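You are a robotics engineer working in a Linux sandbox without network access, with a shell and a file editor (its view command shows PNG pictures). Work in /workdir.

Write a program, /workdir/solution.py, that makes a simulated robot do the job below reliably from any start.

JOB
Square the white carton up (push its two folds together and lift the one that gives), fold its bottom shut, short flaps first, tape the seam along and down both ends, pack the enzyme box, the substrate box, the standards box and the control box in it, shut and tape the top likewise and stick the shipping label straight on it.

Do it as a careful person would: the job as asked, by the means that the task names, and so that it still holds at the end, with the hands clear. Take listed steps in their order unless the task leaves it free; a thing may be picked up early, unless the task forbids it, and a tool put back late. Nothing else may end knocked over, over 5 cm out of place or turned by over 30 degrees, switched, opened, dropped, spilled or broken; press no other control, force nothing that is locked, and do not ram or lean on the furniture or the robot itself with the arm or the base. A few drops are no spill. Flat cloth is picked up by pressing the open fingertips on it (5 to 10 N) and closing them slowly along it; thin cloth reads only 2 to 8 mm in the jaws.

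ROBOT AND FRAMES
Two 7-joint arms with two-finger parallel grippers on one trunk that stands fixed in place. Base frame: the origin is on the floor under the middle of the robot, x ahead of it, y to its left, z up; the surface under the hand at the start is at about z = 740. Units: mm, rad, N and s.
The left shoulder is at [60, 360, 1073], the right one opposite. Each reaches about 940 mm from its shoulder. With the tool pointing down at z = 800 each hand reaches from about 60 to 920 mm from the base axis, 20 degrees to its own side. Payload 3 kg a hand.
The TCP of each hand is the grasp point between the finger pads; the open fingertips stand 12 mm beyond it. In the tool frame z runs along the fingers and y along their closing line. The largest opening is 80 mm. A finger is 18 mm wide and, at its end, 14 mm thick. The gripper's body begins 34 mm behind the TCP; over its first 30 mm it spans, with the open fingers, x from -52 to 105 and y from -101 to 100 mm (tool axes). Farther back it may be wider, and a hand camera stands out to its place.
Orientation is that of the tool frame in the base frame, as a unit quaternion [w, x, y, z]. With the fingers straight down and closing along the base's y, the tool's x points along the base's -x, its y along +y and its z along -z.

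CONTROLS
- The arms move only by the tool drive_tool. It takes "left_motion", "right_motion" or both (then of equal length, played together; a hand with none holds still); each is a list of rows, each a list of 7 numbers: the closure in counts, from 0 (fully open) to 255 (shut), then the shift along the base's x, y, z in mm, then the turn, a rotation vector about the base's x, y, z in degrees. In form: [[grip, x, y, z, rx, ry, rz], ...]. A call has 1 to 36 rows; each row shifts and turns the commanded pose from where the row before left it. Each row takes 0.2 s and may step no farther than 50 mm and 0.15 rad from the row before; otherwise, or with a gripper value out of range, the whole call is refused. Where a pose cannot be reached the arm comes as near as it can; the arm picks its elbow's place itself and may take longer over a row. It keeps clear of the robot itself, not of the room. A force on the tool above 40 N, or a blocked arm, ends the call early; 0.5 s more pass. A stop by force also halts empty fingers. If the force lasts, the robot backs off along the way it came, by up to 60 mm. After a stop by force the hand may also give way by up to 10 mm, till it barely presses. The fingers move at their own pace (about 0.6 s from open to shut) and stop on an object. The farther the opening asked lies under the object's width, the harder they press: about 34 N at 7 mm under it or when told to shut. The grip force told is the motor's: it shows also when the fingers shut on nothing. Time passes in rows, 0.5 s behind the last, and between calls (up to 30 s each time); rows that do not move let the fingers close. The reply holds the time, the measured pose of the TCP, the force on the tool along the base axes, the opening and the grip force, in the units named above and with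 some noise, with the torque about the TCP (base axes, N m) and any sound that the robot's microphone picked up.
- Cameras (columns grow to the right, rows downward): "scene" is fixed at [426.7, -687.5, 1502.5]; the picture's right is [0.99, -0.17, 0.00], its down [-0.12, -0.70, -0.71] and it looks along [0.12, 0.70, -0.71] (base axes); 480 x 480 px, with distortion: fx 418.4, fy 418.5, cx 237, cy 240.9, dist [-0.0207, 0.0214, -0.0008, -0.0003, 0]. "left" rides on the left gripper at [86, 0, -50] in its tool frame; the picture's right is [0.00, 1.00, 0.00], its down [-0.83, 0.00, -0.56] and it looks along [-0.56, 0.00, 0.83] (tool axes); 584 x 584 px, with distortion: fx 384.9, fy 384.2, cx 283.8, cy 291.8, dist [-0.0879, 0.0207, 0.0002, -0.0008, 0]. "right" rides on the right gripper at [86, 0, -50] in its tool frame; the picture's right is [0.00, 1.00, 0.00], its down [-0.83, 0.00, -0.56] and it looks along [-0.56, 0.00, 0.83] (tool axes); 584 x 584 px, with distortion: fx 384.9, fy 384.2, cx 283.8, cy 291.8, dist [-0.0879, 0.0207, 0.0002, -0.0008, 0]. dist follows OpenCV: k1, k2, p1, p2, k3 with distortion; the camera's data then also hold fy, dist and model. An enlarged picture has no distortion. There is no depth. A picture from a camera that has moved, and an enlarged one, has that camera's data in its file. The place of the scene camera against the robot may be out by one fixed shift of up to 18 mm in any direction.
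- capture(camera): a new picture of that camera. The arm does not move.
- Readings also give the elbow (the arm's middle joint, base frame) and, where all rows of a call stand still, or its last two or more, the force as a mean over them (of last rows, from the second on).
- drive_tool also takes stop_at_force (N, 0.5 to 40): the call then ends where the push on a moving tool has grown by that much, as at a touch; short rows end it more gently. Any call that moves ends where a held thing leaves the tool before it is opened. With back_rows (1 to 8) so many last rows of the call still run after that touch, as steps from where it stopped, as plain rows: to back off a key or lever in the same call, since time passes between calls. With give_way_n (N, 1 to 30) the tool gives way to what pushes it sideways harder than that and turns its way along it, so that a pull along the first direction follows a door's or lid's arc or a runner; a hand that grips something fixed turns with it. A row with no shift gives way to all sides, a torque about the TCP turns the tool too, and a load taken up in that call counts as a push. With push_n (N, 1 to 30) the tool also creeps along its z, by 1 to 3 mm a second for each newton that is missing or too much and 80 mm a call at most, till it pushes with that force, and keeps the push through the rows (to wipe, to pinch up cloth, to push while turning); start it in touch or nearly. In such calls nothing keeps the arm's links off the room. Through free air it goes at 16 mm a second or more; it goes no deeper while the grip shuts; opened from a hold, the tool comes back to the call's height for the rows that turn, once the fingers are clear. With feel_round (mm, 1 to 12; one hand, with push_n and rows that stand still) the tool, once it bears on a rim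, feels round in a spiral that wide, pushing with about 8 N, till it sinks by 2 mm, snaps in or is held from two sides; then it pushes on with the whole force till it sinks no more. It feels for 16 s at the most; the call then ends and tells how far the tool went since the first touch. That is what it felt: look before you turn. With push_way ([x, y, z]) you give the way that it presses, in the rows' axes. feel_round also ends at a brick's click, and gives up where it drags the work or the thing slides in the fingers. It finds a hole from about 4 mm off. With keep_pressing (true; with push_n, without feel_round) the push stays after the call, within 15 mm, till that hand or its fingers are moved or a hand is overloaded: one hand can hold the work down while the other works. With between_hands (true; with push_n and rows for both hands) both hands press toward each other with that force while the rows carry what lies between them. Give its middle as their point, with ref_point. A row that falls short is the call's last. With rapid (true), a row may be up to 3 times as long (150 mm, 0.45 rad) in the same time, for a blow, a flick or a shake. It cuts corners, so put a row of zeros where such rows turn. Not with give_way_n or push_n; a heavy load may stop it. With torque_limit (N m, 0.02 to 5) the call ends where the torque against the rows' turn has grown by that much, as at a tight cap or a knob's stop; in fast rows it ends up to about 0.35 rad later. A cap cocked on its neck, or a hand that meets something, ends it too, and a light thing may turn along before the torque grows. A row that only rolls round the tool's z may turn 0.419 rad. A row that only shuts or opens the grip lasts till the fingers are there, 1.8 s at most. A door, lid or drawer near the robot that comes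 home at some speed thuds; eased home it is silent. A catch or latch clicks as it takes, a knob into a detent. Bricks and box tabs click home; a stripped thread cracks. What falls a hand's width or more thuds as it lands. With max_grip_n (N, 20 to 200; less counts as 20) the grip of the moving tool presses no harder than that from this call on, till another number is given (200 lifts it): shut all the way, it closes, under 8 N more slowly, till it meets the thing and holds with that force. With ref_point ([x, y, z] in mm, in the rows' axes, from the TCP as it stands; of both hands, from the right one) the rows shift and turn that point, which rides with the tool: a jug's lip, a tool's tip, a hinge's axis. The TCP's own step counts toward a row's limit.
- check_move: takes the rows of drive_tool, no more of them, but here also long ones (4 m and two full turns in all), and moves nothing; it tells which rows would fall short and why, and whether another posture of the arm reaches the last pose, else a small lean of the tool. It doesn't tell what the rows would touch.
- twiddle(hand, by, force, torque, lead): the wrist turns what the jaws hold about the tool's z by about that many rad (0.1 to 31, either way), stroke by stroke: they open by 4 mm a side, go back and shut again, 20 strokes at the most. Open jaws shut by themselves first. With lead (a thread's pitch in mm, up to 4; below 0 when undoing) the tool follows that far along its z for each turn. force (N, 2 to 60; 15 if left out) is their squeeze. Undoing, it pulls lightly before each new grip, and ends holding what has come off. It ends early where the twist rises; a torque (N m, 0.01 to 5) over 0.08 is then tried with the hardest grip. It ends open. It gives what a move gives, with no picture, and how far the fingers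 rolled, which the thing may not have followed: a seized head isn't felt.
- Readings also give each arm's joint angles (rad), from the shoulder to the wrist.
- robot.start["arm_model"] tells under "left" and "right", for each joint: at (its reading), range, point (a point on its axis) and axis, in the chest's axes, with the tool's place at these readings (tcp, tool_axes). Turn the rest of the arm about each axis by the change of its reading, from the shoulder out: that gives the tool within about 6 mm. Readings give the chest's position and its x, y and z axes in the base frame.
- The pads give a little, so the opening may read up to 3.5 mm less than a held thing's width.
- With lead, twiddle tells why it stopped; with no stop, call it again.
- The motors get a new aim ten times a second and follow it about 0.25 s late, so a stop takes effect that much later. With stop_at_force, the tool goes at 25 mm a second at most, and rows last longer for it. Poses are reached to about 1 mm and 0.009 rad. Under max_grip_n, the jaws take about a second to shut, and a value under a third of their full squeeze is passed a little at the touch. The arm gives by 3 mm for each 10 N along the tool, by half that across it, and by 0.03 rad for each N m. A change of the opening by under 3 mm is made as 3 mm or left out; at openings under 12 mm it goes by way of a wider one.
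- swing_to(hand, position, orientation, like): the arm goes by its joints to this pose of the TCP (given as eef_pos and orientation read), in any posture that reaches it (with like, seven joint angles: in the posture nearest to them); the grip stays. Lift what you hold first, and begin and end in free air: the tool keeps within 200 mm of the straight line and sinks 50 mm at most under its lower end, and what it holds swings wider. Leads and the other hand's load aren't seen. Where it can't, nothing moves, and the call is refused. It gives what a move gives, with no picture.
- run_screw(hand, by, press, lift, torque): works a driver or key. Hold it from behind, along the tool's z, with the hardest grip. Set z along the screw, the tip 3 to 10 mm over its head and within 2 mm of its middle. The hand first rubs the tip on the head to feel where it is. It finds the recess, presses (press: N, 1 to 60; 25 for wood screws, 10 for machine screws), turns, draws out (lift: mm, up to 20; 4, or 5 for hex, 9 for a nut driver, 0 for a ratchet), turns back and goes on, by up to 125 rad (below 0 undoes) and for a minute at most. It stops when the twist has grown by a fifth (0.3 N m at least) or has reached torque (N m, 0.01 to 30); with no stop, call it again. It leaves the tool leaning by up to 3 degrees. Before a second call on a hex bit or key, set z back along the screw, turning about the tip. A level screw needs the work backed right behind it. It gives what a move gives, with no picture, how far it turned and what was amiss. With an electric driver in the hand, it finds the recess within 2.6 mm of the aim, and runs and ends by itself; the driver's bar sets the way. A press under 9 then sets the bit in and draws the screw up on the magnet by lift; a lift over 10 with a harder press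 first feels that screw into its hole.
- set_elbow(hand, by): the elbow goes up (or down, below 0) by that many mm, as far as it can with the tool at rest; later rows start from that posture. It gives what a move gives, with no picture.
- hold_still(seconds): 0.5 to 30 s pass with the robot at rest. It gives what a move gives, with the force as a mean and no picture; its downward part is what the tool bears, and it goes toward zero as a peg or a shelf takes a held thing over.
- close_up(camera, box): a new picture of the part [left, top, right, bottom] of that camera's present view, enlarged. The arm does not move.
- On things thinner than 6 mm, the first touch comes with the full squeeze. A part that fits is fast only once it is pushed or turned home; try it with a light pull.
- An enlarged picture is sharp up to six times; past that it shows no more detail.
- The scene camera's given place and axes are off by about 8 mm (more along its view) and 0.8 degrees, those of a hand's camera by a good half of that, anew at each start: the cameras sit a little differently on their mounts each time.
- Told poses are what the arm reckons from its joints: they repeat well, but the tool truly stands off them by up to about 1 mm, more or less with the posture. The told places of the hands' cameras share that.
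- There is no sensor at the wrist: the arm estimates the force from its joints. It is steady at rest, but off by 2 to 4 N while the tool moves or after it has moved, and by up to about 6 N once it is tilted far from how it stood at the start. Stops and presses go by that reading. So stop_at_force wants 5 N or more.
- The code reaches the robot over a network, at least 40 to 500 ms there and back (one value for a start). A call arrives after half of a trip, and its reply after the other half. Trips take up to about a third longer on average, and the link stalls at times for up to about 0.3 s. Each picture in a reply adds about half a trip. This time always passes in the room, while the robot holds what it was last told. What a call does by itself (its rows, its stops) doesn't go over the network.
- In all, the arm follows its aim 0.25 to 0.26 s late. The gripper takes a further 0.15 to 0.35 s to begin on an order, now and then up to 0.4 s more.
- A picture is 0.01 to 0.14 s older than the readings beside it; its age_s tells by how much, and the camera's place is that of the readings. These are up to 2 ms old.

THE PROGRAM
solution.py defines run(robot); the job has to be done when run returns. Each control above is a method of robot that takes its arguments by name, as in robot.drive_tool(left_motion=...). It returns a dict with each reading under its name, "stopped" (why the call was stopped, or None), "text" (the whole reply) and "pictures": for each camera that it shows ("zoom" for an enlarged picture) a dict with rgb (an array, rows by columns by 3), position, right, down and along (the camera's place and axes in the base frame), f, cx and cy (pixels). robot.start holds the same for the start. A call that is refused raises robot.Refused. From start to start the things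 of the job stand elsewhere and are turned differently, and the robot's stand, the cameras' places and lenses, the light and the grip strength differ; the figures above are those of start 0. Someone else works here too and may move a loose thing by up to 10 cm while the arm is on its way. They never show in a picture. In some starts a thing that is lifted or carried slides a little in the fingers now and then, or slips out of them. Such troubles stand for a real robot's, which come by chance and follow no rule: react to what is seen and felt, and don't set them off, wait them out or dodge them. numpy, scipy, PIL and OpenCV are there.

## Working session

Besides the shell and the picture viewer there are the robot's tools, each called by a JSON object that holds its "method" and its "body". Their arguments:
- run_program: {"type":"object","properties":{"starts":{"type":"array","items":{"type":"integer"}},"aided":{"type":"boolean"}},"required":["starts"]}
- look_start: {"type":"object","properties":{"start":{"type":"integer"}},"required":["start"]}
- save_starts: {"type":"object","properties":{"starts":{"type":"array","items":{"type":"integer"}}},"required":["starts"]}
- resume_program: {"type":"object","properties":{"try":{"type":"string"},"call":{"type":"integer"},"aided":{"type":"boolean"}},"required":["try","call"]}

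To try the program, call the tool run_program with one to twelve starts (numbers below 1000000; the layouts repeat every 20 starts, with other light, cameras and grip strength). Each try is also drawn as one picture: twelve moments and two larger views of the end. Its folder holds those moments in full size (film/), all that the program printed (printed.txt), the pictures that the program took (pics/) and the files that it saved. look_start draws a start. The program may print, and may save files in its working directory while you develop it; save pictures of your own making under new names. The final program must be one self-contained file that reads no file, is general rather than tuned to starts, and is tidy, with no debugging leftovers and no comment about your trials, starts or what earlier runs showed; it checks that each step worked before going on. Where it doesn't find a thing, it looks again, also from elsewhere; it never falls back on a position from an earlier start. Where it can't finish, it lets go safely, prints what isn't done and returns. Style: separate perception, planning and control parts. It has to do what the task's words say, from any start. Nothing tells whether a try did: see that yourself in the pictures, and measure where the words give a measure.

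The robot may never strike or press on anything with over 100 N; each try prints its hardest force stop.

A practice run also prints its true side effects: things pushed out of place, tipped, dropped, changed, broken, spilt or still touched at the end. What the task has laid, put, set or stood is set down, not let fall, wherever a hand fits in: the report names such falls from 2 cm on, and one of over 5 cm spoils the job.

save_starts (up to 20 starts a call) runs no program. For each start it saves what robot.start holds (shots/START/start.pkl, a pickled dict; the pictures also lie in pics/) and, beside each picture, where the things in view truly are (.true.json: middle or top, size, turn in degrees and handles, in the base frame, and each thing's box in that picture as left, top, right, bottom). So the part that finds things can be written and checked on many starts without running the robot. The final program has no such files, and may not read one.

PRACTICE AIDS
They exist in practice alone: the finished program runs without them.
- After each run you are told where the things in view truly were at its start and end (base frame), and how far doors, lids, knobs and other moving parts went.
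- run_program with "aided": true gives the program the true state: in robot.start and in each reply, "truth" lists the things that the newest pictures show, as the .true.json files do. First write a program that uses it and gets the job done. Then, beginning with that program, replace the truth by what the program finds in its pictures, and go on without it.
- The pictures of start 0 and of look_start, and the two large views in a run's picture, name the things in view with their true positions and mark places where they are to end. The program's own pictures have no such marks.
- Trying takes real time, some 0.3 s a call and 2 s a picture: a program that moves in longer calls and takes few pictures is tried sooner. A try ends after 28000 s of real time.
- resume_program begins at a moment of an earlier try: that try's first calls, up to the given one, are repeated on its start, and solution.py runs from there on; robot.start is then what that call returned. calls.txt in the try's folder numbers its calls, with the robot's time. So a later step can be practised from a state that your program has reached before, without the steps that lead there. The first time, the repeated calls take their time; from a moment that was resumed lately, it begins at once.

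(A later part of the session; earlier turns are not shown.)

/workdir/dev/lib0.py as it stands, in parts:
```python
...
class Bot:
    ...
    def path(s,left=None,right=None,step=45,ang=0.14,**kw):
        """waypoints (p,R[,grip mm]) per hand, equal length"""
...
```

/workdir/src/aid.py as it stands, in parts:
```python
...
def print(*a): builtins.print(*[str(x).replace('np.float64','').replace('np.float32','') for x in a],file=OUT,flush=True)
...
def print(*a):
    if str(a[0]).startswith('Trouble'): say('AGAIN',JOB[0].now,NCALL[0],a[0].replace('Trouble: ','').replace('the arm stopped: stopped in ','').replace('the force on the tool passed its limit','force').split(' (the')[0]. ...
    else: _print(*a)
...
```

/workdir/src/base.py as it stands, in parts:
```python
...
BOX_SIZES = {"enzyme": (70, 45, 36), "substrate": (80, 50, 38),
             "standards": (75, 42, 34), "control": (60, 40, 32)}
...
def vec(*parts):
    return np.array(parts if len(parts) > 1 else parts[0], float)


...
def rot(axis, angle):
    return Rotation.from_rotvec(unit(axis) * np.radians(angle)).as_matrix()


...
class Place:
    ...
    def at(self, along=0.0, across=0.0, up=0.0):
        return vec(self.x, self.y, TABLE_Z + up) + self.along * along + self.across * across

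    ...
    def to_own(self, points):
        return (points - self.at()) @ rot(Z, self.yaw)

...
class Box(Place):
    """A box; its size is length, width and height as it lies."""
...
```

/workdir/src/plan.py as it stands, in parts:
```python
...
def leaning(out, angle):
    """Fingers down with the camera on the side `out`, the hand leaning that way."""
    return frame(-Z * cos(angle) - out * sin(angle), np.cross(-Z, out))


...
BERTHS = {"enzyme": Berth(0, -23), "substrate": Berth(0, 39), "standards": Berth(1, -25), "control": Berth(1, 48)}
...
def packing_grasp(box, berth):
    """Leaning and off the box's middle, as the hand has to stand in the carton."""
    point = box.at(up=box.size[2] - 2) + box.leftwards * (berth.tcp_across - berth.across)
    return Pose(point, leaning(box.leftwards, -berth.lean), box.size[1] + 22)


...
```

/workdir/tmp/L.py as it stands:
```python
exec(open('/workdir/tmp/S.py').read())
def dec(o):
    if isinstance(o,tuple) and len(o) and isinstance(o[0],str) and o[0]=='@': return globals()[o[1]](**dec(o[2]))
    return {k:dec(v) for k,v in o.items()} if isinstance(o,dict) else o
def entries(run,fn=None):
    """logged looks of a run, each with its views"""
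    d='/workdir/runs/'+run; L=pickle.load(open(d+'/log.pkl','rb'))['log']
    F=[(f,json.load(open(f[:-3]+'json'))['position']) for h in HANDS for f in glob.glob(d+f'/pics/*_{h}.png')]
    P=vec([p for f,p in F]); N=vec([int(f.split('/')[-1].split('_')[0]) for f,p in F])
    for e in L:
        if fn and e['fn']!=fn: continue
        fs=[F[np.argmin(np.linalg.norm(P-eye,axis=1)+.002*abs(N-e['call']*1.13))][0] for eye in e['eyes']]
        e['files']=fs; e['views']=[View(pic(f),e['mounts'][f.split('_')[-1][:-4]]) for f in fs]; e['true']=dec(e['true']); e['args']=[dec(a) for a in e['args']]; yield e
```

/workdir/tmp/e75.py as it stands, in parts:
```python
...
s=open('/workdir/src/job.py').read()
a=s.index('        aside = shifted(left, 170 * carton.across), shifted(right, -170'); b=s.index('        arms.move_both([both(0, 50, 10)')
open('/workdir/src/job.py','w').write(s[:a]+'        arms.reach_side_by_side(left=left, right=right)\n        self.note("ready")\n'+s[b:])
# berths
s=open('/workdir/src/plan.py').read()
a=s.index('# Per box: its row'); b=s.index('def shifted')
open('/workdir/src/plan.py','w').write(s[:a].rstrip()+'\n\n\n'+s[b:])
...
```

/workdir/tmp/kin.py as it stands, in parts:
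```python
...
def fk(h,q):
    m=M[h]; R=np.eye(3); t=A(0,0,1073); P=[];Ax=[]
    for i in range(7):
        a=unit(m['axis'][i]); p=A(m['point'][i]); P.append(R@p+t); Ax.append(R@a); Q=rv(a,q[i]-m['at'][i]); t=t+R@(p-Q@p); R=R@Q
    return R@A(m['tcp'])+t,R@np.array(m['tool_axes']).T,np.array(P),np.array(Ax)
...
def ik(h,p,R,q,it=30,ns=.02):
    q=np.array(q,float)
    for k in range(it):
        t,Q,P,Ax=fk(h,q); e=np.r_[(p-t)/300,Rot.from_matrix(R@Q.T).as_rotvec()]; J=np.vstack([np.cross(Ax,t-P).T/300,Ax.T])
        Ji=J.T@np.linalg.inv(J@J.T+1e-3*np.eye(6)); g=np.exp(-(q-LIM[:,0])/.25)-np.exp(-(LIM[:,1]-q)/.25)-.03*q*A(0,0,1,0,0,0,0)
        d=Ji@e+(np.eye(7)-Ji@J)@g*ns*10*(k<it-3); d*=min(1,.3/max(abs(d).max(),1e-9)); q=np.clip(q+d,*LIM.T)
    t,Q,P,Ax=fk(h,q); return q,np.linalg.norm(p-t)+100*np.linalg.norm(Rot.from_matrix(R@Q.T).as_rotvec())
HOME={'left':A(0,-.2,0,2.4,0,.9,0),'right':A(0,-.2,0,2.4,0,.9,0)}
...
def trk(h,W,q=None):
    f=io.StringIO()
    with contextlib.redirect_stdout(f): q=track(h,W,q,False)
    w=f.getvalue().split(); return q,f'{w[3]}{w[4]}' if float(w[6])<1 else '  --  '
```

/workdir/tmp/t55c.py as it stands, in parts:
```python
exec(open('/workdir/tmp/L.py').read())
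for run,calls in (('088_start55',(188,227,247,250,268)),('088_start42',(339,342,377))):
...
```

View /workdir/tmp/m1.jpg

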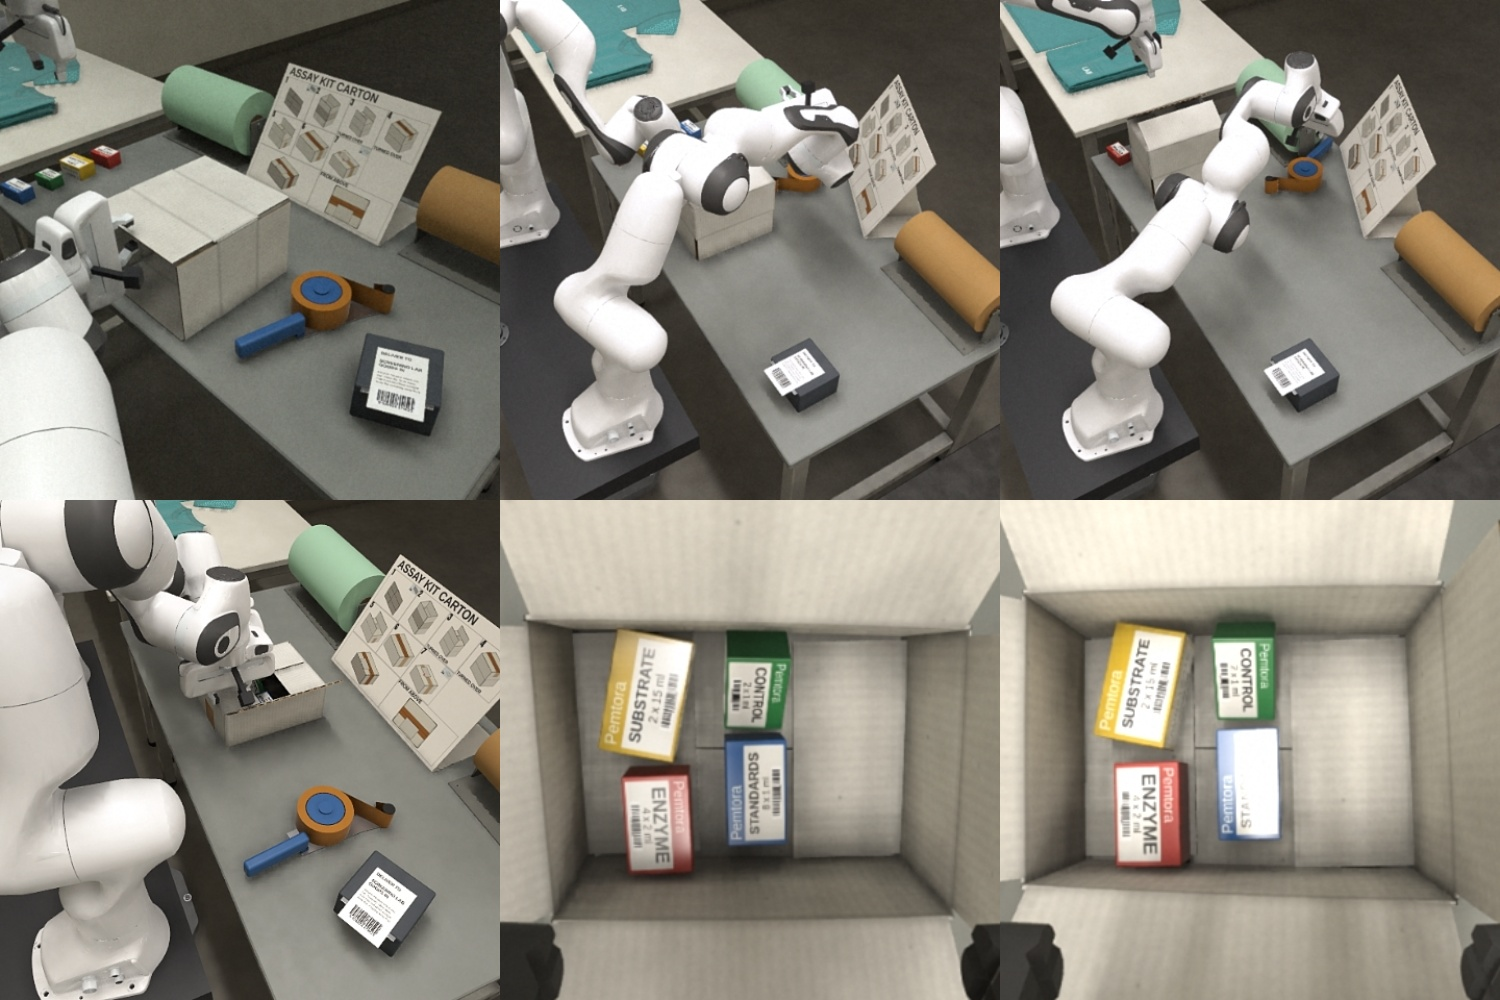

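```bash
cd /workdir && cat > tmp/t.py <<'EOF'
exec(open('/workdir/tmp/L.py').read())
import re
for d in sorted(glob.glob('/workdir/runs/08[2469]_start*')):
    m=pickle.load(open(d+'/log.pkl','rb'))['marks']
    if 'short2' not in m: continue
    T=m['short2']['true']; c=dec(m['short2']['state']['carton']); txt=open(d+'/log.txt').read()
    print(d[-11:],*['%s%s t%d'%(n[:3],c.to_own(vec(T[n+' box']['centre'])).round().astype(int)[:2],T[n+' box'].get('tilt',0)) for n in BOX_SIZES],'L%.0f'%c.left,'down',[re.sub(' +',' ',x) for x in re.findall(r'down \(1, 4\d, 0.0\) l(\[.*?\])',txt)],'long',[(a.split()[-1],b.split()[-1]) for a,b in re.findall(r' long l\[(.*?)\].* r\[(.*?)\]',txt)])
EOF
python3 tmp/t.py | tr -d "'"
```

```text
082_start28 enz[-59 -46] t0 sub[-68  40] t0 sta[  7 -27] t0 con[ 8 47] t0 L-44 down [[0 1 1]] long [(18, 13), (26, 18)]
082_start29 enz[-62 -46] t0 sub[-69  42] t0 sta[  7 -23] t0 con[ 6 50] t0 L-41 down [[ 1 -2 0]] long [(23, 13), (25, 19)]
082_start31 enz[-60 -47] t0 sub[-69  42] t0 sta[  6 -22] t0 con[ 6 49] t0 L-42 down [[ 0 0 -1]] long [(22, 12), (23, 20)]
082_start32 enz[-45 -46] t0 sub[-68  42] t0 sta[ 11 -24] t0 con[ 7 48] t0 L-44 down [[1 1 2]] long [(19, 16), (23, 23)]
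084_start30 enz[-63 -48] t0 sub[-65  41] t0 sta[  5 -23] t0 con[ 6 50] t0 L-42 down [[1 2 1]] long [(18, 13), (23, 20)]
084_start31 enz[-60 -48] t0 sub[-71  41] t0 sta[  6 -24] t0 con[ 5 50] t0 L-42 down [[ 1 1 -1]] long [(22, 14), (21, 20)]
084_start34 enz[-60 -47] t0 sub[-69  41] t0 sta[  6 -23] t0 con[ 5 48] t0 L-41 down [[2 0 0]] long [(22, 17), (23, 24)]
084_start35 enz[-62 -46] t0 sub[-68  42] t0 sta[  6 -24] t0 con[ 6 48] t0 L-44 down [[ 0 1 -2]] long [(18, 15), (23, 15)]
084_start36 enz[-60 -45] t0 sub[-67  42] t0 sta[  6 -23] t0 con[ 7 48] t0 L-44 down [[0 1 2]] long [(24, 12), (25, 22)]
084_start37 enz[-59 -47] t0 sub[-68  42] t0 sta[  7 -24] t0 con[ 4 51] t36 L-40 down [[0 1 2]] long [(18, 13), (25, 19)]
086_start38 enz[-62 -46] t0 sub[-69  43] t0 sta[  5 -24] t0 con[ 6 49] t0 L-44 down [[0 2 4]] long [(20, 11), (24, 15)]
086_start39 enz[-62 -46] t0 sub[-65  42] t0 sta[  7 -22] t0 con[ 6 50] t0 L-41 down [[ 1 2 -2]] long [(22, 14), (26, 19)]
086_start43 enz[-61 -45] t0 sub[-69  42] t0 sta[  7 -23] t0 con[ 2 52] t34 L-39 down [[1 2 4]] long [(22, 11), (21, 13)]
086_start47 enz[-59 -45] t0 sub[-70  39] t0 sta[  7 -25] t0 con[ 7 48] t0 L-42 down [[ 0 -3 0]] long [(23, 13), (23, 19)]
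086_start50 enz[-62 -47] t0 sub[-70  42] t0 sta[  5 -26] t0 con[ 5 47] t0 L-44 down [[0 0 0]] long [(18, 11), (21, 14)]
086_start53 enz[-60 -47] t0 sub[-69  41] t0 sta[  5 -23] t0 con[ 6 49] t0 L-42 down [[ 1 -1 -2]] long [(21, 10), (24, 16)]
086_start54 enz[-62 -46] t0 sub[-68  41] t0 sta[  5 -25] t0 con[ 7 48] t0 L-44 down [[0 0 2]] long [(19, 12), (24, 21)]
086_start55 enz[-62 -42] t0 sub[-68  42] t0 sta[  6 -25] t0 con[ 5 49] t0 L-54 down [[-1 -4 1]] long [(18, 17), (24, 21)]
089_start56 enz[-60 -46] t0 sub[-68  41] t0 sta[  6 -24] t0 con[ 7 51] t0 L-42 down [[-2 2 -2]] long [(23, 11), (25, 18)]
089_start57 enz[-61 -47] t0 sub[-69  40] t0 sta[  6 -26] t0 con[ 3 53] t0 L-37 down [[ 1 -1 1]] long [(20, 11), (25, 18)]
089_start59 enz[-61 -47] t0 sub[-67  42] t0 sta[  7 -23] t0 con[ 7 50] t0 L-41 down [[1 3 2]] long [(18, 16), (22, 20)]
089_start60 enz[-61 -47] t0 sub[-70  41] t0 sta[  6 -24] t0 con[ 6 50] t0 L-42 down [[-2 -1 0]] long [(18, 12), (24, 18)]
089_start61 enz[-60 -48] t0 sub[-69  41] t0 sta[  6 -26] t0 con[ 7 48] t0 L-44 down [[ 1 -2 0]] long [(19, 13), (21, 19)]
089_start62 enz[-61 -46] t0 sub[-68  41] t0 sta[  6 -25] t0 con[ 6 50] t0 L-41 down [[-1 -1 0]] long [(18, 11), (20, 13)]
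089_start64 enz[-58 -45] t0 sub[-68  42] t0 sta[  5 -24] t0 con[ 5 50] t0 L-42 down [[-2 -1 0]] long [(19, 16), (21, 23)]
089_start65 enz[-60 -47] t0 sub[-67  40] t0 sta[  7 -26] t0 con[ 4 51] t36 L-37 down [[-3 3 9]] long [(25, 14), (26, 17)]
089_start66 enz[-60 -48] t0 sub[-68  39] t0 sta[  6 -26] t0 con[ 7 48] t0 L-44 down [[0 3 2]] long [(20, 13), (20, 14)]
089_start67 enz[-53 -45] t0 sub[-68  40] t0 sta[  6 -27] t0 con[ 6 48] t0 L-43 down [[-2 -2 2]] long [(26, 16), (26, 21)]
```

```bash
cd /workdir && for r in 084_start37 086_start43 089_start65 089_start57 089_start59 089_start62 089_start64 086_start39; do echo "== $r"; awk '/^standards/{f=1} /^short2/{f=0} f' runs/$r/log.txt | grep -v "swing.*right" | sed -e 's/ r\[[^]]*\]w[0-9.]*q[-0-9.,]* / /' | awk '/^control/{g=1} g||/ carton /' | cut -c1-120; done
```

```text
== 084_start37
  414 carton  532.8 63.7 -1.6 102.8 -41.7 -42.4 -33.4 -0.3 1.5  s0.72  
control 421 994.7
  425 box control 535.8 498.8 101.0 (60, 40, 32)  s0.93 [(1.01), (0.33), (0.27)] 
  short 433 left 0 [1.26, 0.34, -0.64, 1.92, -0.31, 1.32, -0.85]
  433 above l[1 1 0]w39.5q1.3,0.3,-0.6,1.9,-0.3,1.3,-0.9 
  436 down (1, 48, 0.0) l[0 1 2]w39.5q1.1,0.8,-0.5,1.9,-0.2,0.9,-0.8 
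  443 carton  535.4 64.1 -0.7 102.8 -39.5 -42.1 -33.3 -0.0 1.5  s0.74  
  449 box control 540.2 114.6 89.5 (60, 40, 32) [ 4. 51.] s0.73 [(0.69), (0.33), (0.41)] {'yaw': -12.5, 'h': -28.0}
  off 449 control find_box {'yaw': -12.5, 'h': -28.0}
== 086_start43
  379 carton  517.6 67.1 -1.6 102.8 -41.8 -42.2 -34.8 -0.5 1.8  s0.71  
control 387 951.2
  391 box control 548.6 494.5 99.8 (60, 40, 32)  s0.84 [(0.92), (0.24), (0.28)] 
  short 399 left 1 [1.22, 0.28, -0.57, 1.96, -0.35, 1.33, -0.81]
  399 above l[2 0 1]w39.5q1.2,0.3,-0.6,2.0,-0.4,1.3,-0.8 
  402 down (1, 48, 0.0) l[1 2 4]w39.5q1.1,0.7,-0.5,2.0,-0.2,0.9,-0.7 
  409 carton  522.2 68.3 0.3 102.8 -39.1 -41.7 -35.0 -0.3 1.8  s0.69  
  415 box control 523.8 117.7 90.0 (60, 40, 32) [ 2. 49.] s0.73 [(0.7), (0.19), (0.33)] {'yaw': -12.0, 'h': -28.0}
  off 415 control find_box {'yaw': -12.0, 'h': -28.0}
== 089_start65
  363 carton  480.9 67.0 -1.9 102.8 -42.2 -42.4 -35.9 -0.2 2.2  s0.72  
control 370 919.8
  374 box control 546.4 498.2 100.7 (60, 40, 32)  s0.91 [(0.99), (0.28), (0.25)] 
  short 382 left 1 [1.67, 0.29, -1.0, 2.07, -0.26, 1.29, -0.83]
  swing 383 left [1.7, 0.3, -1.0, 2.1, -0.3, 1.3, -0.8]
  383 above l[-2  3  0]w39.5q1.1,0.2,-0.3,2.1,-0.4,1.3,-0.7 
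  386 down (1, 48, 0.0) l[-3  3  9]w39.5q1.0,0.6,-0.3,2.1,-0.4,0.9,-0.6 
  393 carton  483.9 67.7 -0.7 102.8 -37.3 -42.1 -36.0 0.1 2.2  s0.72  
  400 box control 489.4 119.9 89.8 (60, 40, 32) [ 5. 52.] s0.62 [(0.64), (0.4), (0.24)] {'yaw': -12.2, 'h': -28.0}
  off 400 control find_box {'yaw': -12.2, 'h': -28.0}
== 089_start57
  373 carton  542.5 66.0 -2.4 102.8 -44.2 -45.8 -34.2 -0.1 2.0  s0.73  
  377 carton  542.4 66.2 -2.4 102.8 -44.0 -43.4 -34.1 -0.2 2.0  s0.72  
  419 carton  542.4 66.4 -2.4 102.8 -43.9 -43.2 -34.0 -0.1 2.1  s0.72  
control 426 1065.1
  430 box control 538.9 499.4 100.7 (60, 40, 32)  s0.92 [(1.0), (0.32), (0.25)] 
  short 438 left 0 [1.25, 0.36, -0.66, 1.89, -0.3, 1.32, -0.89]
  swing 439 left [1.3, 0.4, -0.7, 1.9, -0.3, 1.3, -0.9]
  439 above l[-2 -1  1]w39.6q1.0,0.3,-0.4,1.9,-0.4,1.3,-0.8 
  STOP 442 stopped in row 6 (left hand): the force on the tool changed by as much as was asked; the c [549.  96. 776.] [
  442 down (1, 48, 0.0) l[ 1 -1  1]w39.3q0.9,0.7,-0.3,1.9,-0.4,1.0,-0.7 
  449 carton  546.5 67.5 -1.1 102.8 -37.1 -42.9 -34.0 -0.2 2.1  s0.72  
  455 box control 549.3 122.7 90.1 (60, 40, 32) [ 2. 55.] s0.80 [(0.87), (0.47), 0] 
== 089_start59
  380 carton  504.3 62.7 0.1 102.8 -41.2 -42.1 -34.1 -0.4 0.3  s0.72  
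control 388 857.4
  392 box control 548.6 599.0 100.0 (60, 40, 32)  s0.91 [(0.99), (0.26), (0.24)] 
  short 400 left 0 [2.81, -0.51, -1.96, 1.94, -0.82, 1.62, -0.42]
  swing 401 left [2.8, -0.5, -2.0, 1.9, -0.8, 1.6, -0.4]
AGAIN control 406 swing_to was refused: it found no way there
  406  l[-1  3  1]w62.6q1.9,-0.9,-2.2,2.1,-1.6,1.3,-0.6 
  swing 411 left [1.0, -0.7, -1.0, 2.4, -0.6, 1.3, 0.3]
  415 carton  504.5 62.7 0.1 102.8 -41.3 -42.0 -33.9 -0.4 0.3  s0.72  
  419 carton  504.5 62.7 0.1 102.8 -41.3 -42.1 -33.9 -0.4 0.3  s0.72  
  unseen 425 find_box the control box isn't to be seen 0
  429 box control 548.3 598.0 100.2 (60, 40, 32)  s0.93 [(1.01), (0.27), (0.25)] 
  short 437 left 0 [0.68, 0.23, 0.03, 1.97, -0.47, 1.39, -0.66]
  swing 438 left [0.7, 0.2, 0.0, 2.0, -0.5, 1.4, -0.7]
  438 above l[0 2 1]w39.5q1.0,0.2,-0.3,2.0,-0.4,1.4,-0.7 
  441 down (1, 48, 0.0) l[1 3 2]w39.5q0.9,0.7,-0.3,2.0,-0.4,1.0,-0.6 
  448 carton  504.3 62.3 0.1 102.8 -41.3 -41.9 -34.1 -0.4 0.2  s0.73  
  454 box control 509.3 110.4 91.7 (60, 40, 32) [ 5. 48.] s0.71 [(0.79), (0.4), 0] 
== 089_start62
  373 carton  582.4 106.7 -2.5 102.8 -41.0 -41.4 -35.5 -0.6 1.9  s0.72  
control 380 868.0
  384 box control 753.3 646.5 100.3 (60, 40, 32)  s0.90 [(0.98), (0.34), (0.27)] 
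  short 392 left 0 [1.22, 0.41, -0.73, 1.87, -0.29, 1.26, -0.99]
  swing 393 left [1.2, 0.4, -0.7, 1.9, -0.3, 1.3, -1.0]
  393 above l[ 1 -1 -1]w39.5q0.9,0.3,-0.3,1.9,-0.4,1.3,-0.9 
  396 down (1, 48, 0.0) l[-1 -1  0]w39.5q0.8,0.7,-0.3,1.9,-0.4,0.9,-0.8 
  403 carton  582.8 106.2 -2.6 102.8 -41.2 -41.2 -35.8 -0.5 2.0  s0.71  
  409 box control 590.6 155.4 85.6 (60, 40, 32) [ 6. 50.] s0.62 [(0.69), (0.41), (0.23)] 
== 089_start64
  388 carton  514.1 59.7 -0.7 102.8 -42.0 -41.7 -36.6 -0.6 0.4  s0.72  
control 395 893.0
  399 box control 401.3 494.0 100.6 (60, 40, 32)  s0.91 [(0.99), (0.29), (0.25)] 
  short 407 left 0 [1.2, 0.28, -0.53, 1.95, -0.35, 1.34, -0.78]
  407 above l[ 0  0 -2]w39.4q1.2,0.3,-0.5,2.0,-0.4,1.3,-0.8 
  410 down (1, 48, 0.0) l[-2 -1  0]w39.4q1.1,0.7,-0.4,2.0,-0.2,0.9,-0.7 
  417 carton  515.1 59.5 -0.8 102.8 -42.3 -41.8 -37.8 -0.1 0.4  s0.69  
  423 box control 520.3 108.0 86.9 (60, 40, 32) [ 5. 49.] s0.66 [(0.73), (0.47), (0.27)] 
== 086_start39
  399 carton  502.1 69.3 -2.7 102.8 -41.1 -42.0 -34.5 -0.9 2.3  s0.71  
control 406 889.4
  410 box control 546.5 595.2 98.4 (60, 40, 32)  s0.79 [(0.86), (0.33), (0.27)] 
  heard 416 thud
  STOP 416 stopped in row 7 (left hand): the held thing left the tool; the commanded pose is now the  [559. 508. 933.] [
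AGAIN control 418 row 7 (left hand): the held thing left the tool
  418  l[ 1  2 -2]w62.0q1.2,0.6,-1.3,2.3,-0.1,0.7,-1.5 
  swing 423 left [1.8, 0.8, -2.1, 2.4, 0.7, 1.3, -0.7]
  427 carton  502.2 69.7 -2.7 102.8 -40.9 -42.2 -34.4 -0.8 2.3  s0.71  
  431 carton  502.1 69.7 -2.7 102.8 -41.0 -42.2 -34.4 -0.9 2.3  s0.71  
  unseen 437 find_box the control box isn't to be seen 0
  441 box control 556.9 522.1 95.9 (60, 40, 32)  s0.81 [(0.89), (0.43), (0.6)] 
  443 box control 557.3 521.8 96.0 (60, 40, 32)  s0.82 [(0.89), (0.3), (0.26)] 
  445 box control 557.7 522.2 98.8 (60, 40, 32)  s0.83 [(0.91), (0.34), (0.38)] 
  454 box control 547.6 595.3 99.1 (60, 40, 32)  s0.86 [(0.94), (0.32), (0.17)] 
  short 462 left 0 [0.55, 0.2, 0.16, 2.01, -0.51, 1.37, -0.69]
  swing 463 left [0.6, 0.2, 0.2, 2.0, -0.5, 1.4, -0.7]
  463 above l[ 0  1 -2]w39.3q1.0,0.2,-0.3,2.0,-0.4,1.3,-0.7 
  466 down (1, 48, 0.0) l[ 1  2 -2]w39.3q0.9,0.6,-0.3,2.0,-0.4,0.9,-0.6 
  473 carton  502.2 69.0 -2.7 102.8 -41.2 -41.9 -34.5 -0.8 2.3  s0.69  
  479 box control 509.2 117.9 88.1 (60, 40, 32) [ 5. 49.] s0.74 [(0.82), (0.42), (0.36)] 
```

```bash
cd /workdir && cat > tmp/t.py <<'EOF'
import sys; sys.path.insert(0,'/workdir/tmp')
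import kin
exec(open('/workdir/tmp/S.py').read())
for n,x in (('control',546),('substrate',546),('control',401)):
    b=Box(x,498,100,BOX_SIZES[n]); g=packing_grasp(b,BERTHS[n]); q=kin.HOME['left']
    q,_=kin.trk('left',[(b.at(up=165),leaning(rot(Z,15)@Y,-10)),(g.p+150*Z,g.R)])
    for off,up in ((0,0),(35,13),(70,20),(70,60),(40,60),(70,100),(70,200)):
        q,_=kin.trk('left',[(g.p-off*b.leftwards+up*Z,g.R)],q); P=kin.fk('left',q)[2]
        edge=vec(66+144,740+166)
        print(n,x,off,up,np.round(q,1),'wrist',P[5].round(),'j7',P[6].round(),'gap to flap edge',round(np.linalg.norm(P[5][1:]-edge)),round(np.linalg.norm(P[6][1:]-edge)))
EOF
python3 tmp/t.py; cat > tmp/t2.py <<'EOF'
exec(open('/workdir/tmp/L.py').read())
for d in sorted(glob.glob('/workdir/runs/08[2469]_start*')):
    m=pickle.load(open(d+'/log.pkl','rb'))['marks']
    if 'short2' not in m: continue
    S=['enzyme','substrate','standards','control','short2']; C=[dec(m[s]['state']['carton']) for s in S]
    print(d[-11:],'%.0f'%C[0].x,*['| %s dx%4.0f dy%3.0f: %4.1f %4.1f %4.1f L%4.1f'%(s[:3],(b:=dec(m[s]['state']['boxes'])[s]).x-a.x,b.y-a.y,c.x-a.x,c.y-a.y,c.yaw-a.yaw,c.left-a.left) for s,a,c in zip(S,C,C[1:]) if s in('substrate','control')])
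EOF
python3 tmp/t2.py
```

```text
control 546 0 0 [ 0.   0.5 -0.2  2.2 -0.9  0.7 -0.7] wrist [507. 410. 980.] j7 [559. 424. 852.] gap to flap edge 214 221
control 546 35 13 [ 0.1  0.5 -0.1  2.2 -0.9  0.7 -0.6] wrist [513. 376. 993.] j7 [565. 389. 865.] gap to flap edge 188 184
control 546 70 20 [ 0.1  0.5 -0.1  2.2 -0.8  0.8 -0.6] wrist [ 520.  342. 1000.] j7 [571. 355. 872.] gap to flap edge 162 149
control 546 70 60 [ 0.1  0.4 -0.1  2.2 -0.8  0.8 -0.7] wrist [ 517.  339. 1038.] j7 [571. 355. 912.] gap to flap edge 185 145
control 546 40 60 [ 0.1  0.4 -0.1  2.3 -0.8  0.8 -0.7] wrist [ 510.  367. 1038.] j7 [566. 384. 912.] gap to flap edge 205 175
control 546 70 100 [ 0.1  0.3 -0.   2.3 -0.8  0.9 -0.8] wrist [ 513.  336. 1076.] j7 [571. 355. 952.] gap to flap edge 212 152
control 546 70 200 [ 0.1  0.1 -0.   2.2 -0.7  1.1 -0.9] wrist [ 506.  326. 1171.] j7 [ 571.  355. 1052.] gap to flap edge 289 206
substrate 546 0 0 [ 0.   0.5 -0.2  2.2 -0.9  0.6 -0.7] wrist [503. 420. 986.] j7 [558. 432. 860.] gap to flap edge 225 226
substrate 546 35 13 [ 0.1  0.5 -0.1  2.2 -0.9  0.7 -0.7] wrist [ 509.  386. 1000.] j7 [564. 397. 873.] gap to flap edge 200 190
substrate 546 70 20 [ 0.1  0.5 -0.1  2.2 -0.8  0.8 -0.7] wrist [ 516.  353. 1007.] j7 [570. 363. 880.] gap to flap edge 175 155
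substrate 546 70 60 [ 0.1  0.4 -0.1  2.3 -0.8  0.8 -0.7] wrist [ 513.  349. 1045.] j7 [570. 363. 920.] gap to flap edge 197 153
substrate 546 40 60 [ 0.   0.4 -0.1  2.3 -0.8  0.8 -0.8] wrist [ 506.  377. 1044.] j7 [565. 392. 920.] gap to flap edge 217 183
substrate 546 70 100 [ 0.1  0.3 -0.   2.3 -0.7  0.9 -0.8] wrist [ 509.  345. 1083.] j7 [570. 363. 960.] gap to flap edge 223 162
substrate 546 70 200 [ 0.1  0.1 -0.   2.2 -0.7  1.1 -0.9] wrist [ 502.  336. 1178.] j7 [ 570.  363. 1060.] gap to flap edge 299 217
control 401 0 0 [-0.1  0.3 -0.1  2.6 -1.3  0.6 -0.3] wrist [384. 425. 987.] j7 [414. 424. 852.] gap to flap edge 230 221
control 401 35 13 [-0.1  0.3  0.   2.6 -1.2  0.7 -0.4] wrist [ 388.  390. 1000.] j7 [420. 389. 865.] gap to flap edge 203 184
control 401 70 20 [-0.1  0.3  0.1  2.6 -1.1  0.7 -0.4] wrist [ 394.  355. 1007.] j7 [426. 355. 872.] gap to flap edge 176 149
control 401 70 60 [-0.1  0.1  0.1  2.7 -1.   0.8 -0.5] wrist [ 385.  350. 1044.] j7 [426. 355. 912.] gap to flap edge 196 145
control 401 40 60 [-0.1  0.1  0.1  2.7 -1.   0.7 -0.5] wrist [ 378.  378. 1044.] j7 [421. 384. 912.] gap to flap edge 217 175
control 401 70 100 [-0.1 -0.   0.1  2.7 -0.9  0.8 -0.6] wrist [ 376.  343. 1081.] j7 [426. 355. 952.] gap to flap edge 220 152
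control 401 70 200 [-0.  -0.3  0.1  2.7 -0.7  1.  -0.9] wrist [ 362.  328. 1172.] j7 [ 426.  355. 1052.] gap to flap edge 291 206
082_start28 534 | sub dx  -0 dy531: -0.5  0.2  0.0 L 0.0 | con dx  84 dy531: -0.2  0.2 -0.0 L 0.1
082_start29 538 | sub dx  -3 dy484: -1.3  0.3  0.2 L-0.1 | con dx  82 dy484: -0.1  0.4  0.1 L 0.0
082_start31 523 | sub dx -36 dy483: -1.0  0.5  0.0 L-1.1 | con dx  49 dy482: -0.1 -0.1 -0.0 L 0.1
082_start32 534 | sub dx  84 dy435: -2.8  0.2  0.3 L-1.2 | con dx   8 dy435:  0.5  0.4 -0.0 L-1.3
084_start30 521 | sub dx 134 dy479: -4.9  1.9  0.3 L-0.1 | con dx  55 dy476:  0.4 -0.3 -0.0 L-0.2
084_start31 520 | sub dx -34 dy482: -4.9  2.9  0.5 L 0.0 | con dx  55 dy479:  0.2 -0.2  0.0 L-0.0
084_start34 521 | sub dx-119 dy534: -2.1  1.0  0.2 L 0.0 | con dx 136 dy533:  0.1  0.3 -0.0 L 0.0
084_start35 517 | sub dx 116 dy437: -0.9  0.3  0.1 L 0.0 | con dx -51 dy437:  0.3  0.2 -0.0 L 0.1
084_start36 515 | sub dx 117 dy433: -0.8  0.2  0.1 L-0.0 | con dx -50 dy432:  0.3 -0.2  0.0 L-0.1
084_start37 536 | sub dx  83 dy437: -1.4  0.4  0.2 L-0.1 | con dx   1 dy436:  2.6  0.4  0.9 L 2.2
086_start38 524 | sub dx  47 dy536: -0.3  0.5  0.1 L-1.3 | con dx -37 dy535: -0.1 -0.0  0.1 L-1.4
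086_start39 506 | sub dx -41 dy529: -3.4  2.5  0.3 L-0.1 | con dx  46 dy527:  0.1 -0.3  0.0 L-0.1
086_start43 520 | sub dx -56 dy430: -2.0  0.5  0.2 L-0.1 | con dx  30 dy429:  4.5  1.2  1.9 L 2.6
086_start47 467 | sub dx  -0 dy534: -0.7  0.2  0.0 L 0.2 | con dx 169 dy534:  0.2  0.1 -0.0 L-0.1
086_start50 520 | sub dx 135 dy482: -0.9 -0.0  0.1 L-0.0 | con dx  52 dy482:  0.2 -0.1  0.1 L-0.0
086_start53 522 | sub dx-141 dy580: -0.8  0.5 -0.0 L 0.1 | con dx -57 dy580:  0.1 -0.2 -0.1 L 0.1
086_start54 523 | sub dx-120 dy531: -2.0  0.8  0.2 L 0.1 | con dx 134 dy530:  0.0  0.1 -0.0 L 0.2
086_start55 522 | sub dx 111 dy433: -4.9  9.6 -2.7 L-12.0 | con dx -52 dy424:  0.1 -0.1 -0.0 L 0.1
089_start56 522 | sub dx 111 dy432: -2.3  0.9  0.2 L 0.1 | con dx -55 dy431:  0.1  0.0 -0.0 L 0.2
089_start57 543 | sub dx  79 dy434: -0.5  0.4 -0.0 L 0.1 | con dx  -4 dy434:  4.1  1.1  1.3 L 6.8
089_start59 507 | sub dx -42 dy538: -1.8  0.9  0.2 L-0.0 | con dx  44 dy537:  0.0 -0.3  0.0 L-0.1
089_start60 522 | sub dx -36 dy533: -3.8  2.3  0.3 L-0.1 | con dx-116 dy530: -0.4 -0.2 -0.0 L 0.0
089_start61 461 | sub dx   4 dy573: -0.6  0.1  0.1 L-0.1 | con dx -80 dy573:  0.1 -0.0  0.1 L-0.1
089_start62 586 | sub dx  85 dy543: -3.0  1.6  0.2 L-0.1 | con dx 172 dy541:  0.3 -0.6 -0.1 L-0.2
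089_start64 517 | sub dx 137 dy436: -2.0  0.4  0.1 L 0.1 | con dx-112 dy436:  1.0 -0.2 -0.0 L-0.2
089_start65 484 | sub dx-103 dy430: -2.4  1.4  0.5 L-1.2 | con dx  67 dy429:  3.0  0.7  1.2 L 4.9
089_start66 494 | sub dx -30 dy554: -2.6  0.8  0.3 L-0.1 | con dx  57 dy553: -0.1 -0.1 -0.0 L-0.1
089_start67 458 | sub dx   8 dy530: -2.1  0.3  0.1 L 0.0 | con dx 178 dy530: -0.0 -0.1  0.0 L-0.2
```

```bash
cd /workdir && cat > tmp/t.py <<'EOF'
import sys; sys.path.insert(0,'/workdir/tmp')
import kin
exec(open('/workdir/tmp/S.py').read())
b=Box(546,498,100,BOX_SIZES['control']); g=packing_grasp(b,BERTHS['control']); q0=vec(1.2,0.6,-1.3,2.3,-0.1,0.7,-1.5)
edge=np.linspace((400,210,906),(640,210,906),25)
for off,up in ((0,0),(35,13),(70,20),(70,60),(40,60),(30,80),(70,100),(70,200)):
    q,e=kin.ik('left',g.p-off*b.leftwards+up*Z,g.R,q0,40,0); t,R,P,A=kin.fk('left',q)
    d=lambda pts:round(np.linalg.norm(pts[:,None]-edge,axis=2).min())
    print(off,up,np.round(q,1),'elbow',P[3].round(),'wrist',P[5].round(),'forearm gap',d(np.linspace(P[3],P[5],20)),'tool axis gap',d(np.linspace(t-100*R[:,2],t-300*R[:,2],20)))
print(kin.fk('left',q)[2].round(),kin.fk('left',q)[0])
EOF
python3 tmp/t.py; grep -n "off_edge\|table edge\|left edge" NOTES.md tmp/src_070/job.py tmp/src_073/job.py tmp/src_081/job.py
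```

```text
0 0 [ 0.9  0.8 -0.9  2.3  0.1  0.4 -1.4] elbow [ 283.  193. 1243.] wrist [482. 364. 951.] forearm gap 155 tool axis gap 145
35 13 [ 1.   0.8 -0.9  2.3  0.1  0.5 -1.3] elbow [ 266.  179. 1251.] wrist [489. 332. 965.] forearm gap 136 tool axis gap 124
70 20 [ 1.   0.8 -0.9  2.3  0.1  0.6 -1.3] elbow [ 253.  168. 1253.] wrist [495. 300. 974.] forearm gap 113 tool axis gap 100
70 60 [ 1.1  0.7 -1.   2.3  0.1  0.6 -1.3] elbow [ 233.  172. 1276.] wrist [ 495.  299. 1013.] forearm gap 140 tool axis gap 123
40 60 [ 1.1  0.7 -1.   2.3  0.1  0.6 -1.3] elbow [ 240.  181. 1278.] wrist [ 490.  326. 1012.] forearm gap 157 tool axis gap 147
30 80 [ 1.1  0.7 -1.1  2.3  0.   0.6 -1.4] elbow [ 232.  186. 1289.] wrist [ 488.  334. 1031.] forearm gap 176 tool axis gap 166
70 100 [ 1.2  0.7 -1.1  2.3  0.   0.7 -1.3] elbow [ 212.  176. 1296.] wrist [ 495.  298. 1052.] forearm gap 171 tool axis gap 145
70 200 [ 1.4  0.6 -1.4  2.3 -0.1  0.9 -1.3] elbow [ 163.  196. 1336.] wrist [ 495.  295. 1151.] forearm gap 259 tool axis gap 206
[[  60.  360. 1073.]
 [  60.  360. 1073.]
 [  81.  195. 1342.]
 [ 163.  196. 1336.]
 [ 495.  295. 1151.]
 [ 495.  295. 1151.]
 [ 571.  355. 1052.]] [561.28 411.34 970.  ]
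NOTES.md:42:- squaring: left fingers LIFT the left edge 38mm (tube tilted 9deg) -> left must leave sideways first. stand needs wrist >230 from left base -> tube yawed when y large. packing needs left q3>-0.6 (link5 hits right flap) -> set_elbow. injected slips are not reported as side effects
tmp/src_070/job.py:503:        off_edge = grasp.p - 70 * box.leftwards
tmp/src_070/job.py:504:        arms.move_one("left", Pose(grasp.p + 6 * Z), Pose(off_edge + 20 * Z), step=12)
tmp/src_070/job.py:505:        arms.move_one("left", Pose(off_edge + 200 * Z), step=25)
tmp/src_073/job.py:524:        off_edge = grasp.p - 70 * box.leftwards
tmp/src_073/job.py:527:            arms.move_one("left", Pose(grasp.p + 6 * Z), Pose(off_edge + 20 * Z), step=12)
tmp/src_073/job.py:528:            arms.move_one("left", Pose(off_edge + 200 * Z), step=25)
tmp/src_081/job.py:566:        off_edge = grasp.p - 70 * box.leftwards
tmp/src_081/job.py:569:            arms.move_one("left", Pose(grasp.p + 6 * Z), Pose(off_edge + 20 * Z), step=12)
tmp/src_081/job.py:570:            arms.move_one("left", Pose(off_edge + 200 * Z), step=25)
```

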